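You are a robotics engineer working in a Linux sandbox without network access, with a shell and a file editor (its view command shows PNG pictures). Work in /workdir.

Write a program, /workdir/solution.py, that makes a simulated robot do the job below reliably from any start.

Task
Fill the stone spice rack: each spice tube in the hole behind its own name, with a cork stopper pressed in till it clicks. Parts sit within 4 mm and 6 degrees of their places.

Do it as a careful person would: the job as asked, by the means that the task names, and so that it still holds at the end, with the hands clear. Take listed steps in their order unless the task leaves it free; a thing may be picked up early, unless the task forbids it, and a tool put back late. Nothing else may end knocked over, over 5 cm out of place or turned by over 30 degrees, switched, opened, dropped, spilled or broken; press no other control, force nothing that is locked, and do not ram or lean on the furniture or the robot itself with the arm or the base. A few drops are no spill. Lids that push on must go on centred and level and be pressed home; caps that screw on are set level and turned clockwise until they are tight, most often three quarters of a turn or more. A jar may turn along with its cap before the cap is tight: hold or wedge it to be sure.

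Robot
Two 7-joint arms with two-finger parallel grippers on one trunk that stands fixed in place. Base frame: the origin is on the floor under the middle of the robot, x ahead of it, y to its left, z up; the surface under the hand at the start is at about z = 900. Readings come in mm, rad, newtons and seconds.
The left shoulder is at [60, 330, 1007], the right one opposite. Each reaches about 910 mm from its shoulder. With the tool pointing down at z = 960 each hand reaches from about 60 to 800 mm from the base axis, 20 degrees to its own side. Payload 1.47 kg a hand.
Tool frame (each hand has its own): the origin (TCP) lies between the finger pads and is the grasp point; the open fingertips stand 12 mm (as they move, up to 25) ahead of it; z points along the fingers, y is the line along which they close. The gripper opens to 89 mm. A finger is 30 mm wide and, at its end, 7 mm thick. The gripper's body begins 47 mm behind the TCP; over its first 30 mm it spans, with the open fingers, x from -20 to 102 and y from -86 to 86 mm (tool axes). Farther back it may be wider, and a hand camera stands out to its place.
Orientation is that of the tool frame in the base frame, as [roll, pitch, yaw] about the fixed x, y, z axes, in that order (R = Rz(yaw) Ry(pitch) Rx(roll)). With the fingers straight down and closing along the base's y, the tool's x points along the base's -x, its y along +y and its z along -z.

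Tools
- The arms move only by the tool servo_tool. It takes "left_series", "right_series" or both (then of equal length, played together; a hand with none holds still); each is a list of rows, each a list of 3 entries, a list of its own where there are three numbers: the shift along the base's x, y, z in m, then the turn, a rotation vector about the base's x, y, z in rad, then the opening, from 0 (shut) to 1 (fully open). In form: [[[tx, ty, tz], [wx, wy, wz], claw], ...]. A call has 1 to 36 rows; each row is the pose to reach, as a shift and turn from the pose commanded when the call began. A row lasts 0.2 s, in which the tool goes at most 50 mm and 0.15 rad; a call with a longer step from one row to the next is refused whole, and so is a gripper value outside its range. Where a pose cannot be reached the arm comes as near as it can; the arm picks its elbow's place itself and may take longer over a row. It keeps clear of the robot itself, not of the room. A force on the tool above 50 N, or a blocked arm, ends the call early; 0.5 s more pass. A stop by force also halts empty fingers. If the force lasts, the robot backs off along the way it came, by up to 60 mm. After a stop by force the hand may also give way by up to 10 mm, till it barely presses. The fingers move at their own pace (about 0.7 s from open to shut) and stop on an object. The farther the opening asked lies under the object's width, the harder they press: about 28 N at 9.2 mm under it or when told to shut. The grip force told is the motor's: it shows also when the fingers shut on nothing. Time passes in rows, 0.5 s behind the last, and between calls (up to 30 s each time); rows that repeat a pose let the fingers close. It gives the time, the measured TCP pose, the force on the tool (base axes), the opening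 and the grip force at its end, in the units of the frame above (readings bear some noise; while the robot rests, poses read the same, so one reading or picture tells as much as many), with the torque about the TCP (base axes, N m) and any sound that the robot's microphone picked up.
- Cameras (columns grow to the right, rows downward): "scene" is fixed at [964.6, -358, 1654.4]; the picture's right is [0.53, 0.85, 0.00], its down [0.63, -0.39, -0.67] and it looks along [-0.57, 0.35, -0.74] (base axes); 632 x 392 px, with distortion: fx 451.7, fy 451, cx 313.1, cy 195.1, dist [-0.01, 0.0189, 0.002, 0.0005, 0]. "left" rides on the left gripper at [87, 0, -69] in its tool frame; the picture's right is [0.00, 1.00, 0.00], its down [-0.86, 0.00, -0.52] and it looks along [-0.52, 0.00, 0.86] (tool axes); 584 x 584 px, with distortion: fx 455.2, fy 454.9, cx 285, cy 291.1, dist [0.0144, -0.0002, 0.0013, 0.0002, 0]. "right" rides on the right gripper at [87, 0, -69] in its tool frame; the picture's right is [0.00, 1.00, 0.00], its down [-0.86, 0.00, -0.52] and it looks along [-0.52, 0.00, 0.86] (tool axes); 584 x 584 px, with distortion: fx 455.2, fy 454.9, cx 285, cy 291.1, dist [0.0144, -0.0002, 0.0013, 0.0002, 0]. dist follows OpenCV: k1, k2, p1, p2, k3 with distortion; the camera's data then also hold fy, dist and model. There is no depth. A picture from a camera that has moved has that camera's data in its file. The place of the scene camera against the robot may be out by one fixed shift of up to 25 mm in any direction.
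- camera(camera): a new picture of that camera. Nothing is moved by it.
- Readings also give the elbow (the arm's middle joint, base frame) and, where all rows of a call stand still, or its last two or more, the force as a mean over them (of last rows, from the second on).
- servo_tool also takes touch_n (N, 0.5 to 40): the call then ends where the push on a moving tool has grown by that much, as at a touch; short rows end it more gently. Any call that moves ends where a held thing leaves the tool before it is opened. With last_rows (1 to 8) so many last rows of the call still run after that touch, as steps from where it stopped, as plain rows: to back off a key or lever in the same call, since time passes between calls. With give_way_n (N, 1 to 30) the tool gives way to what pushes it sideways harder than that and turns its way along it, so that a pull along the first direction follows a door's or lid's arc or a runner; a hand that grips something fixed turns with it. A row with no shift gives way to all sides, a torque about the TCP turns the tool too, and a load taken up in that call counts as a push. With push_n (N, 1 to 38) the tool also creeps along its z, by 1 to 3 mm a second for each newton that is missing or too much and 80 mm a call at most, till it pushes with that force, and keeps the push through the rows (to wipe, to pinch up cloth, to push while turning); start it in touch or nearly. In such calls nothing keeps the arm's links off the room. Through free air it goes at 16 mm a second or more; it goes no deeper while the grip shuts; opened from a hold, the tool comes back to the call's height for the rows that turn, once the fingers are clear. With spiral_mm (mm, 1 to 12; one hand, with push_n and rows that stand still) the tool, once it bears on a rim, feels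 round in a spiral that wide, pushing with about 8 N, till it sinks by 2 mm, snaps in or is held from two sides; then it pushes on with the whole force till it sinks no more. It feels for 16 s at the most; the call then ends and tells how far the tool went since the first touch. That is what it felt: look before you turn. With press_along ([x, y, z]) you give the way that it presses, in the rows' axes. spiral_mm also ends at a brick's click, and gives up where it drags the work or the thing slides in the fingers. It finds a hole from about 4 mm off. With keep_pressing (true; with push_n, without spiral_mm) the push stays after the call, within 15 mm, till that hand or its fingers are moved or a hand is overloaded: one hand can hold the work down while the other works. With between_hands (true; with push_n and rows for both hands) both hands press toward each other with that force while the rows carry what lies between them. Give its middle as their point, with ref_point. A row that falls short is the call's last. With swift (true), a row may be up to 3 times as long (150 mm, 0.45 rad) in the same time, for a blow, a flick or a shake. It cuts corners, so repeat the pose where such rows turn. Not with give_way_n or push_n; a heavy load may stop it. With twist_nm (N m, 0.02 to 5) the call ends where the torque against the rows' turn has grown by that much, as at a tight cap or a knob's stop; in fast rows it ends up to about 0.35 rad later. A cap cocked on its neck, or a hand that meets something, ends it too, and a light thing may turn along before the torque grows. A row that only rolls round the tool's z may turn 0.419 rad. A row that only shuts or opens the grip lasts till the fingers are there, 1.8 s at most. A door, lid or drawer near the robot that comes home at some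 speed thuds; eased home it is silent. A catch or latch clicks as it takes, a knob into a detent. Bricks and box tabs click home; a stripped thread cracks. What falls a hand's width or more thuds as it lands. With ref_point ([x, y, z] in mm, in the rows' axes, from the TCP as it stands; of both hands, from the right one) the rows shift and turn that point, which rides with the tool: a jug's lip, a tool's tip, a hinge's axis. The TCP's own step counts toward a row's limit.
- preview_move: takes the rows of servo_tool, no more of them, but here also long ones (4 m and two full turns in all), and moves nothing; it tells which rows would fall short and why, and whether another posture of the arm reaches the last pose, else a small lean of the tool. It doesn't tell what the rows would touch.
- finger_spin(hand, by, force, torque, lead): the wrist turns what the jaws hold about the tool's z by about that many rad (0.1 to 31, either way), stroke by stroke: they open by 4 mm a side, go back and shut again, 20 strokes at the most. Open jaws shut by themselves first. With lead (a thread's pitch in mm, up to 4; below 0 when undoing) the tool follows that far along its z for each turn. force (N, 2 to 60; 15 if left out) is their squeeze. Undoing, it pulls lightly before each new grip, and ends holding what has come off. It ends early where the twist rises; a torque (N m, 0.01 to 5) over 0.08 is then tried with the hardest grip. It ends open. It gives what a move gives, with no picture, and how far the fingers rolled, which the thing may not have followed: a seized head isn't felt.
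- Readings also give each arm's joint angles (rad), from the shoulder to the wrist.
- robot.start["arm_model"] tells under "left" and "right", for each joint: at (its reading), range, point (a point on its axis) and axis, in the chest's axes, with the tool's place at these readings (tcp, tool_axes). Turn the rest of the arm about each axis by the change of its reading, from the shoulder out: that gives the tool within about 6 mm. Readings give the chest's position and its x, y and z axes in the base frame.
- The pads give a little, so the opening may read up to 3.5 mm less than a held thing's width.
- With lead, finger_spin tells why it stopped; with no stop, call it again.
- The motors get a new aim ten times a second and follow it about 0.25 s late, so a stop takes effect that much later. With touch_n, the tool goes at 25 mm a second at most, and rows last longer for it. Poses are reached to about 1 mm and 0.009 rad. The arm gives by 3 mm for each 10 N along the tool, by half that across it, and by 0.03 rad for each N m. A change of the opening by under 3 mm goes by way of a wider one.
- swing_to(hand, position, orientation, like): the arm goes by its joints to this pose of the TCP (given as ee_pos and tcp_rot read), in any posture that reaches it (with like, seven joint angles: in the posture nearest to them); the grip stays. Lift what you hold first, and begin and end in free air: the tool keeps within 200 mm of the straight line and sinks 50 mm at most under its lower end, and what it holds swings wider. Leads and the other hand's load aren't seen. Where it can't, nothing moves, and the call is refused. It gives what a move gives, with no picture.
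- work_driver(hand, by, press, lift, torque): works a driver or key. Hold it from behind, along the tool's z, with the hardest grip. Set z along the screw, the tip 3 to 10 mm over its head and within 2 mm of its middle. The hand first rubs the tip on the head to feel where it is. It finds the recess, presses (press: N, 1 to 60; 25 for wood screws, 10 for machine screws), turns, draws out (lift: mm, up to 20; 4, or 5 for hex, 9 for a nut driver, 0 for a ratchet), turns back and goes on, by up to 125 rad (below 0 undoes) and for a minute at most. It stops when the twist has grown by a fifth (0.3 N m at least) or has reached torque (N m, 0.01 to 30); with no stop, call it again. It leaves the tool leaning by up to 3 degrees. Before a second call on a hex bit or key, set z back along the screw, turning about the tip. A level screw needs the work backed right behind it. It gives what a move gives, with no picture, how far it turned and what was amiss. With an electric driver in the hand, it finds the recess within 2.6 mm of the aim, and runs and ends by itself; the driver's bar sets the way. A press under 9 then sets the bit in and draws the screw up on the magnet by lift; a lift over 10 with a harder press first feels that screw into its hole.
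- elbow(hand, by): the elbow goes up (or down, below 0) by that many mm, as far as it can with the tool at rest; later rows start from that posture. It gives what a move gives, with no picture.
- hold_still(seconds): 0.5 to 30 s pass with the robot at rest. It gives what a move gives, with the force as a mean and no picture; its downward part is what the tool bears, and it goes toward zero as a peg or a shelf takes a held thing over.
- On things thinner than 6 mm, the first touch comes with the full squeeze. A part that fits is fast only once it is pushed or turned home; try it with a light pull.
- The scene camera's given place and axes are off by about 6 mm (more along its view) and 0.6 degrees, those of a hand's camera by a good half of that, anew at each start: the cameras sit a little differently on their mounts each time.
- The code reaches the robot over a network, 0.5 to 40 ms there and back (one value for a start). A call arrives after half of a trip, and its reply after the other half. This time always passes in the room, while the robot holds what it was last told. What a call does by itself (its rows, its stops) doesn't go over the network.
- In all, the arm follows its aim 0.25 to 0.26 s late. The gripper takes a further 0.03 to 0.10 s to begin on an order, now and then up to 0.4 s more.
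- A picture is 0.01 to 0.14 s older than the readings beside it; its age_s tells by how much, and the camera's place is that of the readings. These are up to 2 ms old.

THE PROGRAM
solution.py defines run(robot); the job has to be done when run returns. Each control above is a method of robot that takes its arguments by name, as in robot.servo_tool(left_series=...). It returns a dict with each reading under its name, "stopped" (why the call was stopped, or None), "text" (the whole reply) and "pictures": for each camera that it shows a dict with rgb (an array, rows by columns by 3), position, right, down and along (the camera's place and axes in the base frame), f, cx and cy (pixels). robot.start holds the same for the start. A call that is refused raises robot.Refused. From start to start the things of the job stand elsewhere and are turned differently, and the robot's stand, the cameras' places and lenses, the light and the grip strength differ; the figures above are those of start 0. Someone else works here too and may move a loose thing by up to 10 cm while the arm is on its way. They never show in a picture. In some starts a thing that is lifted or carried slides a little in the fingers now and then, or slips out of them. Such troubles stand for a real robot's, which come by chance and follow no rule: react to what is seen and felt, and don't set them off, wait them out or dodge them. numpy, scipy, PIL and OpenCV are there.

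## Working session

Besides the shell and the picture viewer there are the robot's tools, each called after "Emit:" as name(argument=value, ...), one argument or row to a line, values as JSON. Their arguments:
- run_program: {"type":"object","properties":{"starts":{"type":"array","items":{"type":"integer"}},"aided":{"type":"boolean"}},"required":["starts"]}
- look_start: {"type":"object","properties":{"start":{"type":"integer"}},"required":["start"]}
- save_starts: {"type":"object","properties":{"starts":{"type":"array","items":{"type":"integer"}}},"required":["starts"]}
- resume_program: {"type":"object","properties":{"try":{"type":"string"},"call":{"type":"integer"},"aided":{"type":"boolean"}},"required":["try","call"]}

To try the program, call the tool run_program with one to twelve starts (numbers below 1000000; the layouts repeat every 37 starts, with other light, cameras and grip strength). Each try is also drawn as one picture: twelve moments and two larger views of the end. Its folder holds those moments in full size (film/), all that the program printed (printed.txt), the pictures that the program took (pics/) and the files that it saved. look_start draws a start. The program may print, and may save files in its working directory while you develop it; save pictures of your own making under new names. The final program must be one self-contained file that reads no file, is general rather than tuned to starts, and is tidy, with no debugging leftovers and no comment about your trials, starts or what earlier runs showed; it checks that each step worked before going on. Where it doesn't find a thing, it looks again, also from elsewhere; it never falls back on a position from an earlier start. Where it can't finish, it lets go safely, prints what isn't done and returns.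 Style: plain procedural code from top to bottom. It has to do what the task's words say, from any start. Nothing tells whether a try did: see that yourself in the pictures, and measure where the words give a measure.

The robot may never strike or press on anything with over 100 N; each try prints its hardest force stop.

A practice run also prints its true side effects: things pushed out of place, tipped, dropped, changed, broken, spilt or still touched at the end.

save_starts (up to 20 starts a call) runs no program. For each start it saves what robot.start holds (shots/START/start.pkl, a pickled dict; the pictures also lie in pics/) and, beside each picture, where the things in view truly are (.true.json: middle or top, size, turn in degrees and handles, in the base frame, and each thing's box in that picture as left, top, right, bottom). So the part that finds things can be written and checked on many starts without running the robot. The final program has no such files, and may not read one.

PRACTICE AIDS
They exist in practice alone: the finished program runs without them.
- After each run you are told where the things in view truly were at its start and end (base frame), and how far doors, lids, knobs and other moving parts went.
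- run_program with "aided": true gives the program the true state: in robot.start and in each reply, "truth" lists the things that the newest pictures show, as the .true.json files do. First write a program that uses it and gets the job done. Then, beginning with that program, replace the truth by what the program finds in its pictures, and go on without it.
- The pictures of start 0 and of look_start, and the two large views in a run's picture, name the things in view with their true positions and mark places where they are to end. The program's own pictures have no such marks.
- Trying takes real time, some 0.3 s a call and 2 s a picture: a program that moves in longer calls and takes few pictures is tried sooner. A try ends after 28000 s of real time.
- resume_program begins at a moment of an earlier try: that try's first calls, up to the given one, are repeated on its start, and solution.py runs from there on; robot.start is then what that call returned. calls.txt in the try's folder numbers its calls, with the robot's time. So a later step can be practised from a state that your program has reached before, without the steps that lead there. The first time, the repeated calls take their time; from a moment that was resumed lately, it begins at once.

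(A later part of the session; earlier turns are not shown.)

```bash
cd /workdir && for f in runs/01[5-8]*/log.txt; do echo -n "$(echo $f | cut -c6-18 | sed 's/start//; s/\/.*//') $(grep "^pot " $f | sort -u | head -2 | tr -d '\n' | sed 's/ *900\. *//g; s/pot //g; s/  */ /g') | "; done; echo; grep -h -B3 leant runs/0{0,1}*/log.txt 2>/dev/null | grep -v "^--" | grep "el \[" | sed -e 's/ F \[[^]]*\] g [0-9.]*//; s/  */ /g' | cut -c1-190 | head -50; grep -l leant runs/*/log.txt
```

```text
015_100 [ 667.5 -405.][915. -77.5] | 015_103 [ 725. -562.5][ 965. -227.5] | 015_104 [ 725. -562.5][ 965. -227.5] | 015_109 [ 822.5 -550.] | 015_111 [ 915. -175.] | 015_4 [ 672.5 -612.5][ 915. -277.5] | 016_194 [ 667.5 -455.][ 912.5 -122.5] | 016_195 [ 770. -602.5] | 016_196 [ 727.5 -510.][ 955. -177.5] | 016_197 [ 725. -510.] | 016_199 [ 727.5 -457.5] | 016_201 [ 820. -452.5] | 016_202 [ 717.5 -455.] | 016_204 [ 670. -500.][ 912.5 -172.5] | 016_209 [ 777.5 -560.] | 016_210 [ 725. -562.5][ 955. -227.5] | 016_216 [ 670. -552.5][ 912.5 -225.] | 016_217 [ 720. -502.5][ 955. -177.5] | 017_198 [ 772.5 -552.5] | 017_205 [ 777.5 -407.5] | 017_211 [ 670. -407.5][915. -75.] | 017_213 [ 770. -502.5] | 017_214 [ 725. -562.5] | 017_215 [ 720. -552.5] | 017_219 [ 725. -562.5][ 955. -227.5] | 017_220 [ 820. -552.5] | 017_221 [ 725. -510.][ 955. -175.] | 017_222 [ 667.5 -502.5][ 912.5 -175.] | 017_226 [ 670. -602.5][ 912.5 -277.5] | 017_239 [ 717.5 -452.5] | 018_239 [ 717.5 -455.][ 962.5 -122.5] | 018_300 [ 672.5 -612.5][ 915. -277.5] | 018_302 [ 725. -560.][ 955. -227.5] | 018_304 [ 770. -602.5] | 018_306 [ 770. -602.5] | 018_308 [ 725. -510.][ 955. -177.5] | 018_310 [ 727.5 -457.5][ 955. -125.] | 018_312 [ 820. -450.] | 018_314 [ 667.5 -405.][912.5 -72.5] | 018_316 [ 767.5 -402.5] | 018_318 [ 775. -562.5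] | 018_320 [ 777.5 -560.] | 
 #214 t317.6 servo l [ 430.3 212.7 1180.6] [ 4.9 31. ] el [ -31 438 1270] q [ 0.8 -0.7 -0.2 2.2 -0.5 1.2 0.8] ['the left forearm leant on something, up to 26 N', 'stops so far: 1', 'stopped 
 #215 t319.2 servo r [ 482.7 -291.7 1089. ] [ 6. 25.1] el [ -39 -345 1287] q [ 0.1 -0.5 -0. 2.3 -0. 0.9 -0. ] ['the left forearm leant on something, up to 19 N', 'stops so far: 1']
 #216 t320.1 servo r {'touch_n': 4} [ 483.3 -293.4 1084.7] [ 6.2 24.8] el [ -37 -344 1288] q [ 0.1 -0.5 -0. 2.3 -0. 0.9 -0. ] ['the left forearm leant on something, up to 19 N', 'stops so fa
 #218 t325.2 servo r {'touch_n': 4} [ 483.4 -294.7 990. ] [ 6.1 25.1] el [ -22 -342 1295] q [ 0.1 -0.5 -0. 2.6 -0. 0.6 -0. ] ['the left forearm leant on something, up to 19 N', 'stops so far
 #220 t328.6 servo r {'touch_n': 4} [ 482.4 -292.8 935.1] [ 5.6 25.1] el [ 6 -338 1301] q [ 0.1 -0.4 -0. 2.7 -0. 0.4 0. ] ['the left forearm leant on something, up to 18 N', 'stops so far: 1
 #221 t329.5 servo r [ 482.6 -293.3 934.8] [ 5.6 25.1] el [ 6 -338 1301] q [ 0.1 -0.4 -0. 2.7 -0. 0.4 -0. ] ['the left forearm leant on something, up to 16 N', 'stops so far: 1']
 #223 t331.6 servo r [ 483.3 -293.7 1090. ] [ 5.7 25.1] el [ -38 -342 1288] q [ 0.1 -0.5 -0. 2.3 -0. 0.9 -0. ] ['the left forearm leant on something, up to 18 N', 'stops so far: 1']
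 #224 t333.6 servo r [ 591. -69.3 1090.6] [26. 25.2] el [ 122 -301 1299] q [ 0.3 0.1 0.2 1.8 -0. 0.9 0. ] ['the left forearm leant on something, up to 21 N', 'stops so far: 1']
 #225 t334.3 servo r [ 590.6 -70. 1090.7] [25.9 25.2] el [ 120 -304 1297] q [ 0.3 0. 0.2 1.8 -0. 0.9 0. ] ['the left forearm leant on something, up to 20 N', 'stops so far: 1']
 #227 t336.0 servo r [ 657.5 -21.6 1088.4] [26.5 25. ] el [ 199 -269 1264] q [ 0.3 0.4 0.2 1.4 -0.1 1. 0.1] ['the left forearm leant on something, up to 18 N', 'stops so far: 1']
 #228 t337.4 servo r {'touch_n': 4} [ 658.3 -22.8 1071.3] [25.9 25. ] el [ 199 -274 1267] q [ 0.3 0.3 0.2 1.5 -0.1 0.9 0.1] ['the left forearm leant on something, up to 15 N', 'stops so far:
 #230 t339.3 servo r {'touch_n': 4} [ 658.4 -22.1 1059.2] [25.9 24.8] el [ 199 -271 1266] q [ 0.3 0.4 0.2 1.5 -0.1 0.9 0.1] ['the left forearm leant on something, up to 14 N', 'stops so far:
 #231 t342.0 servo r {'touch_n': 3} [ 657.8 -22.4 1040. ] [25.9 24.9] el [ 201 -272 1264] q [ 0.3 0.4 0.2 1.5 -0.1 0.8 0.1] ['the left forearm leant on something, up to 14 N', 'heard: snap',
 #232 t343.1 servo r {'touch_n': 7} [ 659.3 -21.7 1039.6] [25.9 25.3] el [ 198 -274 1262] q [ 0.3 0.4 0.2 1.5 -0.1 0.8 0.1] ['the left forearm leant on something, up to 14 N', 'stops so far:
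 #233 t344.5 servo r [ 659.7 -21.5 1039.7] [25.9 25.3] el [ 198 -274 1262] q [ 0.3 0.4 0.2 1.5 -0.1 0.8 0.1] ['the left forearm leant on something, up to 13 N', 'stops so far: 1']
 #234 t345.8 servo r [ 658.2 -21.8 1083.9] [25.9 25.3] el [ 200 -276 1267] q [ 0.3 0.3 0.2 1.4 -0.1 0.9 0.1] ['the left forearm leant on something, up to 11 N', 'stops so far: 1']
 #235 t346.5 servo r [ 658. -22.5 1089.5] [25.9 25.3] el [ 200 -276 1267] q [ 0.3 0.3 0.2 1.4 -0.1 1. 0.1] ['the left forearm leant on something, up to 11 N', 'stops so far: 1']
 #236 t348.4 servo r [ 654.7 -106.7 1089.7] [26. 30.6] el [ 148 -303 1290] q [ 0.2 0.1 0.2 1.7 0. 0.7 -0.1] ['the left forearm leant on something, up to 23 N', 'stops so far: 1']
 #237 t349.1 servo r [ 654.7 -106.8 1089.8] [25.9 30.7] el [ 148 -303 1290] q [ 0.2 0.1 0.2 1.7 0. 0.7 -0.1] ['the left forearm leant on something, up to 9 N', 'stops so far: 1']
 #239 t352.5 servo r [ 565.9 -333.4 1089.4] [-2.1 25.2] el [ 41 -329 1307] q [ 0. -0.2 -0. 2.1 -0. 0.8 0. ] ['the left forearm leant on something, up to 19 N', 'stops so far: 1']
 #240 t353.4 servo r {'touch_n': 4} [ 566.7 -332.2 1085. ] [-2.2 25.1] el [ 44 -330 1306] q [ 0. -0.2 -0. 2.1 -0. 0.8 0.1] ['the left forearm leant on something, up to 9 N', 'stops so far: 1
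 #242 t358.4 servo r {'touch_n': 4} [ 566.6 -332.9 989.3] [-2.2 25. ] el [ 64 -329 1304] q [ 0. -0.2 -0. 2.3 -0. 0.6 0.1] ['the left forearm leant on something, up to 11 N', 'stops so far: 1
 #244 t361.7 servo r {'touch_n': 4} [ 567.2 -333. 933.9] [-1.6 25. ] el [ 90 -330 1303] q [ 0. -0.1 -0. 2.4 -0. 0.4 0.1] ['the left forearm leant on something, up to 11 N', 'stops so far: 1'
 #245 t363.1 servo r [ 567.2 -333.3 934.1] [-1.6 25. ] el [ 90 -330 1303] q [ 0. -0.1 -0. 2.4 -0. 0.4 0. ] ['the left forearm leant on something, up to 10 N', 'stops so far: 1']
 #247 t365.2 servo r [ 565.7 -332.3 1090.8] [-1.6 24.9] el [ 41 -328 1305] q [ 0. -0.2 -0. 2.1 -0. 0.9 0. ] ['the left forearm leant on something, up to 13 N', 'stops so far: 1']
 #248 t367.3 servo r [ 563.6 -80.1 1088.9] [25.8 25.1] el [ 91 -310 1301] q [ 0.2 -0. 0.2 1.9 0. 0.8 0. ] ['the left forearm leant on something, up to 13 N', 'stops so far: 1']
 #249 t368.1 servo r [ 563.4 -80.2 1089. ] [25.7 25. ] el [ 91 -310 1301] q [ 0.2 -0. 0.2 1.9 0. 0.8 0. ] ['the left forearm leant on something, up to 12 N', 'stops so far: 1']
 #251 t370.4 servo r [ 617.7 -35. 1091. ] [26.3 24.9] el [ 161 -291 1284] q [ 0.3 0.2 0.3 1.6 -0.1 0.9 0.1] ['the left forearm leant on something, up to 13 N', 'stops so far: 1']
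 #252 t372.0 servo r {'touch_n': 4} [ 616.8 -35.9 1070.9] [25.8 24.8] el [ 161 -291 1284] q [ 0.3 0.2 0.2 1.7 -0.1 0.9 0.1] ['the left forearm leant on something, up to 12 N', 'stops so far:
 #254 t373.9 servo r {'touch_n': 4} [ 618.3 -35.1 1057. ] [25.8 24.8] el [ 165 -289 1284] q [ 0.3 0.2 0.2 1.7 -0.1 0.8 0.1] ['the left forearm leant on something, up to 12 N', 'stops so far:
 #255 t376.4 servo r {'touch_n': 3} [ 618.6 -34.9 1039.3] [25.8 24.9] el [ 162 -290 1283] q [ 0.3 0.2 0.2 1.7 -0.1 0.8 0.1] ['the left forearm leant on something, up to 11 N', 'heard: snap',
 #256 t377.5 servo r {'touch_n': 7} [ 619. -34.8 1039.2] [25.8 25.3] el [ 162 -290 1283] q [ 0.3 0.2 0.2 1.7 -0.1 0.8 0.1] ['the left forearm leant on something, up to 11 N', 'stops so far: 
 #257 t378.9 servo r [ 619.1 -34.7 1039.3] [25.9 25.3] el [ 162 -290 1283] q [ 0.3 0.2 0.2 1.7 -0.1 0.8 0.1] ['the left forearm leant on something, up to 11 N', 'stops so far: 1']
 #258 t380.1 servo r [ 617.8 -36.1 1084.1] [25.9 25.3] el [ 158 -291 1285] q [ 0.3 0.2 0.2 1.6 -0.1 0.9 0.1] ['the left forearm leant on something, up to 9 N', 'stops so far: 1']
 #259 t380.8 servo r [ 618. -35.7 1088.9] [25.9 25.3] el [ 158 -290 1287] q [ 0.3 0.2 0.2 1.6 -0.1 0.9 0.1] ['the left forearm leant on something, up to 8 N', 'stops so far: 1']
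 #260 t382.7 servo r [ 613.1 -120.3 1091.1] [26. 30.8] el [ 107 -311 1299] q [ 0.2 -0. 0.2 1.9 0.1 0.7 -0.1] ['the left forearm leant on something, up to 19 N', 'stops so far: 1']
 #261 t383.4 servo r [ 612.9 -120.1 1091. ] [26. 30.8] el [ 107 -311 1299] q [ 0.2 -0. 0.2 1.9 0.1 0.7 -0.1] ['the left forearm leant on something, up to 8 N', 'stops so far: 1']
 #263 t387.6 servo r [ 455.6 -496.7 1090.3] [-18.2 31.3] el [ -54 -306 1281] q [-0.3 -0.6 -0.1 2.4 -0.1 0.7 -0. ] ['the left forearm leant on something, up to 16 N', 'stops so far: 1']
 #264 t388.6 servo r {'touch_n': 4} [ 455.1 -494.4 1083.6] [-17.6 30.7] el [ -49 -309 1283] q [-0.2 -0.6 -0.1 2.4 -0.1 0.7 -0. ] ['the left forearm leant on something, up to 6 N', 'stops so 
 #266 t393.5 servo r {'touch_n': 4} [ 455.3 -496.6 988.6] [-18.1 30.8] el [ -32 -317 1290] q [-0.2 -0.5 -0.2 2.6 -0.1 0.4 -0.1] ['the left forearm leant on something, up to 8 N', 'stops so f
 #268 t396.8 servo r {'touch_n': 4} [ 454.6 -494.8 933.5] [-18. 31.2] el [ 0 -326 1298] q [-0.2 -0.4 -0.2 2.8 -0.1 0.2 -0.1] ['the left forearm leant on something, up to 7 N', 'stops so far:
 #269 t397.8 servo r [ 454.6 -495. 933.4] [-18. 31.2] el [ -4 -327 1300] q [-0.2 -0.4 -0.2 2.8 -0.1 0.2 -0.1] ['the left forearm leant on something, up to 6 N', 'stops so far: 1']
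 #271 t400.6 servo r [ 454.6 -495.7 1089.1] [-18. 31.2] el [ -55 -309 1284] q [-0.3 -0.6 -0.1 2.4 -0.1 0.7 -0. ] ['the left forearm leant on something, up to 6 N', 'stops so far: 1']
 #272 t403.2 servo r [ 519.4 -99.5 1090.5] [30.1 31.1] el [ 27 -330 1302] q [ 0.2 -0.3 0.2 2.2 0.1 0.7 -0.2] ['the left forearm leant on something, up to 8 N', 'stops so far: 1']
 #275 t405.6 servo r [ 576.8 -50.6 1089.3] [30.1 31.1] el [ 101 -306 1302] q [ 0.2 -0. 0.2 1.9 0. 0.7 -0.1] ['the left forearm leant on something, up to 11 N', 'stops so far: 1']
 #276 t407.2 servo r {'touch_n': 4} [ 575.4 -49.8 1069.8] [30.1 31. ] el [ 103 -307 1301] q [ 0.2 -0. 0.3 2. 0. 0.6 -0.1] ['the left forearm leant on something, up to 4 N', 'stops so far: 1'
 #278 t409.0 servo r {'touch_n': 4} [ 574.4 -50.4 1057.6] [30. 31.8] el [ 100 -310 1302] q [ 0.2 -0. 0.3 2. 0. 0.6 -0.1] ['the left forearm leant on something, up to 5 N', 'stops so far: 1']
 #279 t411.7 servo r {'touch_n': 3} [ 574.8 -50.8 1038.6] [30. 31.7] el [ 102 -304 1301] q [ 0.2 0. 0.3 2.1 0. 0.5 -0.1] ['the left forearm leant on something, up to 4 N', 'heard: snap', 'st
 #280 t413.2 servo r {'touch_n': 7} [ 575.3 -49.5 1038.2] [30.1 32.1] el [ 102 -304 1301] q [ 0.2 0. 0.3 2.1 0. 0.5 -0. ] ['stops so far: 1', "stopped in row 3 (right hand): the force on the
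 #281 t414.2 servo r [ 574.8 -50. 1037.9] [29.7 31.6] el [ 105 -308 1298] q [ 0.2 0. 0.3 2.1 0. 0.5 -0. ] ['stops so far: 1']
runs/012_start4/log.txt
runs/014_start100/log.txt
runs/014_start104/log.txt
runs/015_start4/log.txt
runs/018_start304/log.txt
```

```bash
cd /workdir && wc -l src/*.py && cat src/00_head.py src/30_motion.py
```

```text
   89 src/00_head.py
  134 src/10_camera.py
  108 src/15_shapes.py
  143 src/20_rack.py
  188 src/30_motion.py
  422 src/40_seeing.py
  133 src/45_fallen.py
  277 src/50_planning.py
  241 src/60_handling.py
   97 src/70_job.py
 1832 total
"""Fills the stone spice rack: each tube into the hole behind its name, then a cork pressed into each tube.

Lengths are in mm, angles in rad, places in the robot's base frame. The hands work leaning away from
the robot with their cameras on top: that gives them more reach, and the cameras look straight down.
A hand's attitude is a heading (the way it points, seen from above) and a tilt (from straight down).
"""
import itertools

import cv2
import numpy as np
from scipy.ndimage import gaussian_filter1d
from scipy.optimize import least_squares, linear_sum_assignment
from scipy.spatial.transform import Rotation

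UP = np.array([0.0, 0.0, 1.0])
TABLE = 900.0

# The rack, in its own frame.
LABELS = {"cinnamon": (150, 90, 35), "cloves": (220, 40, 35), "star anise": (125, 60, 160),
          "cardamom": (55, 140, 75), "orange peel": (245, 125, 45), "allspice": (50, 110, 190),
          "ginger": (245, 205, 70)}
# How the tubes look in light that gives the table this colour: the label on the side, and the spice from above.
WOOD = (220, 143, 87)
LOOKS = {"cinnamon": [(95, 50, 15), (125, 75, 55)], "cloves": [(130, 35, 20), (80, 60, 45)],
         "star anise": [(70, 25, 75), (100, 65, 50)], "cardamom": [(40, 70, 25), (125, 125, 70)],
         "orange peel": [(135, 60, 10), (195, 110, 55)], "allspice": [(35, 55, 90), (85, 70, 55)],
         "ginger": [(145, 105, 10), (165, 135, 80)]}
RACK_HALF = np.array([157.5, 37.5])
RACK_TOP = TABLE + 38
PITCH = 43.0
HOLES = np.array([(PITCH * k, 14.2) for k in range(-3, 4)])
HOLE_RADIUS = 14.3
HOLE_FLOOR = TABLE + 8
STRIP = (-34.8, -6.1)
LABEL_HALF = 20.0
# Discs that cover the rack as seen from above: x, y, radius.
RACK_DISCS = [(x, 0, 41.5) for x in np.linspace(-117, 117, 8)] + [
    (i * x, j * y, radius) for x, y, radius in ((139, 19, 20), (152, 32, 7)) for i in (1, -1) for j in (1, -1)]

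# The parts. band: radius, lower and upper height and top bevel of what shows best (a tube's label, a cork's head).
# top: the height of the surface that shows from above (the spice, the cork's top).
# grip: the height at which the tool's axis crosses the part's; ahead: how far that lies ahead of the TCP.
# seat: the height of the part's foot when it is in place. open, loose: finger gaps to take it and to let go.
# pushes: the forces (N) with which it is pushed home, the gentlest first.
# rests: how it may lie after a fall, as the lean of its axis and the height of its band's middle.
# tilts: the range of the hand's tilt in which it can be stood on the table.
TUBE = {"radius": 13.5, "height": 110.0, "band": (13.6, 41.5, 86.0, 0.0), "top": 74.0, "grip": 88.0,
        "ahead": 7.0, "seat": HOLE_FLOOR, "open": 36.0, "loose": 33.0, "pushes": (7, 12),
        "rests": [(np.pi / 2, 13.5)], "tilts": (-0.66, 1.26)}
CORK = {"radius": 15.0, "height": 27.0, "band": (15.0, 15.7, 26.0, 1.25), "top": 27.0, "grip": 20.5,
        "ahead": 15.5, "seat": HOLE_FLOOR + 97, "open": 39.5, "loose": 36.0, "pushes": (7, 12, 20),
        "rests": [(0.0, 20.85), (1.27, 15.9), (np.pi / 2, 15.0), (np.pi, 6.15)], "tilts": (-0.46, 1.02)}
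CARRIER_TOP = TABLE + 30
POT_RADIUS, POT_TOP, POT_HANDLE = 118.0, TABLE + 150, 45.0
PLANT_RADIUS, PLANT_TOP = 100.0, TABLE + 240

# The robot.
SHOULDERS = {"left": np.array([60.0, 330.0, 1007.0]), "right": np.array([60.0, -330.0, 1007.0])}
WRIST_BEHIND, WRIST_ASIDE, ARM_SPAN = 247.0, 76.0, 632.0
PARKING = {"left": np.array([480.0, 340.0, 1200.0]), "right": np.array([480.0, -450.0, 1200.0])}
ELBOW_ASIDE = 420.0
FULL_GAP = 89.0
CAMERA_AT = np.array([87.0, 0.0, -69.0])
CAMERA_AXES = np.array([[0, -0.8556, -0.5176], [1, 0, 0], [0, -0.5176, 0.8556]])
LOOK_TILT = np.radians(31)
HAND_BOXES = [((-28, -55, -80), (28, 55, -47)), ((-38, -55, -160), (38, 55, -80)),
              ((-60, -40, -125), (-28, 40, -85)), ((28, -30, -110), (110, 30, -58)),
              ((-48, -48, -300), (48, 48, -160)), ((-128, -92, -295), (-48, 92, -198))]
FREE_HEIGHT = TABLE + 190
CARRY_HEIGHT = TABLE + 240
SURVEY_HEIGHT = TABLE + 340
TILTS = np.radians([6, 13, 19, 25, 31, 37, 43, 49, 55, 60])
HEADINGS = np.radians(np.arange(-150, 151, 4))

# When to give up: steps in all, and setbacks in a row.
MOST_STEPS, MOST_SETBACKS = 70, 6


class Setback(Exception):
    """A step did not work out; the program looks again and goes on from what it finds."""


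def finger_boxes(gap):
    """One finger with its links as boxes in the tool frame."""
    inner, tip = gap / 2, np.sqrt(55.0 ** 2 - (gap / 2 - 9) ** 2) - 29.9
    return [((-15, inner, tip - 8), (15, inner + 7, tip)),
            ((-16, inner, tip - 48), (16, inner + 13.5, tip - 8)),
            ((-19, inner, tip - 62), (19, inner + 32, tip - 42)),
            ((-12, inner + 10, tip - 85), (12, 60 + 0.6 * inner, tip - 55))]
# ---------------------------------------------------------------- moving


def tool_axes(heading, tilt):
    x = np.cos(tilt) * flat(heading) + np.sin(tilt) * UP
    z = np.sin(tilt) * flat(heading) - np.cos(tilt) * UP
    return np.stack([x, np.cross(z, x), z], 1)


def attitude(axes):
    """Heading and tilt of these tool axes."""
    return np.arctan2(axes[0, 1], -axes[1, 1]), np.arctan2(axes[2, 0], -axes[2, 2])


def other_hand(hand):
    return "left" if hand == "right" else "right"


def hand_for(place, usual="right"):
    """The hand on the side of this place; near the middle, the usual one."""
    return usual if abs(place[1]) < 130 else "left" if place[1] > 0 else "right"


def bearing(hand, place):
    return np.arctan2(place[1] - SHOULDERS[hand][1], place[0] - SHOULDERS[hand][0])


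def stretch(hand, place, pointing):
    """How far the arm has to span for a TCP at this place with the fingers pointing this way."""
    to_wrist = place - WRIST_BEHIND * pointing - SHOULDERS[hand]
    along = (to_wrist * pointing).sum(-1)
    return np.hypot(along, np.sqrt(np.maximum((to_wrist ** 2).sum(-1) - along ** 2, 0)) - WRIST_ASIDE)


def within_reach(hand, place, axes):
    """The place, drawn toward the shoulder as far as the arm's span requires."""
    for _ in range(200):
        if stretch(hand, place, axes[:, 2]) <= ARM_SPAN:
            break
        place = place - 3 * flat(bearing(hand, place - WRIST_BEHIND * axes[:, 2]))
    return place


def order(job, control, **arguments):
    reply = getattr(job["robot"], control)(**arguments)
    job["now"].update(reply)
    log_reply(job, control, arguments, reply)
    return reply


def hand_pose(job, hand):
    return (np.array(job["now"][hand + "_ee_pos"], float),
            Rotation.from_euler("xyz", job["now"][hand + "_tcp_rot"]).as_matrix())


def finger_gap(job, hand):
    return job["now"][hand + "_finger_gap"]


def play(job, hand, shifts, turns, **options):
    rows = [[(shift / 1000).tolist(), turn.tolist(), job["gap"][hand] / FULL_GAP] for shift, turn in zip(shifts, turns)]
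    reply = order(job, "servo_tool", **{hand + "_series": rows}, **options)
    job["clicked"] |= "snap" in reply["text"] or "click" in reply["text"]
    return reply


def stay(job, hand, rows=1, **options):
    return play(job, hand, np.zeros((rows, 3)), np.zeros((rows, 3)), **options)


def set_gap(job, hand, gap):
    job["gap"][hand] = gap
    stay(job, hand)


def move(job, hand, path, axes=None, step=45.0, settle=1, **options):
    """Takes the TCP along the path while it turns to the axes (if given). Tells whether it got through unstopped.

    A long way is gone in stages, so that the elbow can be brought in before it swings out far.
    """
    place, now = hand_pose(job, hand)
    corners = np.vstack([place, path])
    distances = np.r_[0, np.cumsum(np.linalg.norm(np.diff(corners, axis=0), axis=1) + 1e-6)]
    first, last = np.array(attitude(now)), np.array(attitude(now if axes is None else axes))
    count = int(max(distances[-1] / step, np.linalg.norm(last - first) / 0.125)) + 1
    stride = (distances[-1] + 150 * np.linalg.norm(last - first)) / count
    done = 0
    while done < count:
        if done:
            raise_elbow(job, hand)
        room = max(ELBOW_ASIDE - abs(job["now"][hand + "_elbow"][1]), 60)
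        upto = min(done + int(np.clip(round(room / stride), 1, 24)), count)
        shares = np.minimum(np.arange(done + 1, upto + 1 + settle * (upto == count)) / count, 1)
        place, now = hand_pose(job, hand)
        shifts = np.stack([np.interp(shares * distances[-1], distances, line) for line in corners.T], 1) - place
        turns = np.array([Rotation.from_matrix(tool_axes(*(first + share * (last - first))) @ now.T).as_rotvec()
                          for share in shares]) * (axes is not None)
        lead_in = int(max(np.linalg.norm(shifts[0]) / 48, np.linalg.norm(turns[0]) / 0.14)) + 2
        shifts, turns = (np.vstack([np.linspace(0, rows[0], lead_in)[1:-1], rows]) for rows in (shifts, turns))
        if play(job, hand, shifts, turns, **options)["stopped"]:
            return False
        done = upto
    return True


def is_at(job, hand, place, axes, slack):
    now_place, now_axes = hand_pose(job, hand)
    return (np.linalg.norm(now_place - place) < slack
            and Rotation.from_matrix(now_axes @ axes.T).magnitude() < 0.01 * slack)


def check_hold(job, hand):
    """Raises a setback if the hand has lost what it held."""
    held = job["held"][hand]
    if held and finger_gap(job, hand) < 2 * held["part"]["radius"] - 6:
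        held["thing"]["foot"] = hand_pose(job, hand)[0]
        job["held"][hand] = None
        lose(job, held["thing"], "a part slipped out of the fingers")


def reach(job, hand, path, axes, slack=3.0, **options):
    """Moves through free air and makes sure that the hand gets there with its load."""
    path = np.atleast_2d(path)
    for _ in range(3):
        move(job, hand, path, axes, **options)
        check_hold(job, hand)
        if is_at(job, hand, path[-1], axes, slack):
            return
        if np.linalg.norm(job["now"][hand + "_ft_force"]) > 4 or "blocked" in str(job["now"]["stopped"]):
            break
        path = path[min(np.argmin(np.linalg.norm(path - hand_pose(job, hand)[0], axis=1)) + 1, len(path) - 1):]
    raise Setback(f"the {hand} hand was held up on its way")


def way_up(hand, place, axes, height):
    """The path from a place straight up to a height; it bends toward the shoulder where the arm's reach ends."""
    return np.array([within_reach(hand, at_height(place, z), axes)
                     for z in np.linspace(place[2], max(height, place[2]), 9)])


def safe_height(job, hand):
    held = job["held"][hand]
    return CARRY_HEIGHT if held and held["part"] is TUBE else FREE_HEIGHT


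def rise(job, hand):
    place, axes = hand_pose(job, hand)
    if place[2] < safe_height(job, hand) - 3:
        move(job, hand, way_up(hand, place, axes, safe_height(job, hand))[1:], step=25, settle=0)
        check_hold(job, hand)


def travel(job, hand, place, axes):
    """Goes to a pose above everything that stands on the table, with the other hand out of the way."""
    if job["working"] == other_hand(hand):
        park(job, other_hand(hand))
    if abs(job["now"][hand + "_joint angles"][0]) > 2 and not job["held"][hand]:
        park(job, hand)
        unfold(job, hand)
    job["working"] = hand
    rise(job, hand)
    reach(job, hand, within_reach(hand, at_height(place, max(place[2], safe_height(job, hand))), axes), axes, 5.0)
    raise_elbow(job, hand)


def raise_elbow(job, hand):
    """Brings the elbow back over the line from shoulder to wrist when it has swung aside, above all outward."""
    (place, axes), elbow = hand_pose(job, hand), job["now"][hand + "_elbow"]
    aside = (elbow - SHOULDERS[hand]) @ flat(bearing(hand, place - WRIST_BEHIND * axes[:, 2]) + np.pi / 2)
    outward = aside * np.sign(elbow[1]) > 45 and abs(elbow[1]) > ELBOW_ASIDE - 50
    if (outward or abs(aside) > 110) and place[2] > FREE_HEIGHT - 60:
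        order(job, "elbow", hand=hand, by=150)


def park(job, hand):
    job["working"] = None
    rise(job, hand)
    move(job, hand, PARKING[hand], tool_axes(0, held_tilt(job, hand)), settle=0)


def unfold(job, hand):
    """Swings the arm to its parking place, elbow up and camera on top."""
    try:
        order(job, "swing_to", hand=hand, position=PARKING[hand].tolist(), like=[0, -0.7, 0, 2.1, 0, 1.4, 0],
              orientation=Rotation.from_matrix(tool_axes(0, LOOK_TILT)).as_euler("xyz").tolist())
    except job["robot"].Refused:
        park(job, hand)
    raise_elbow(job, hand)
```

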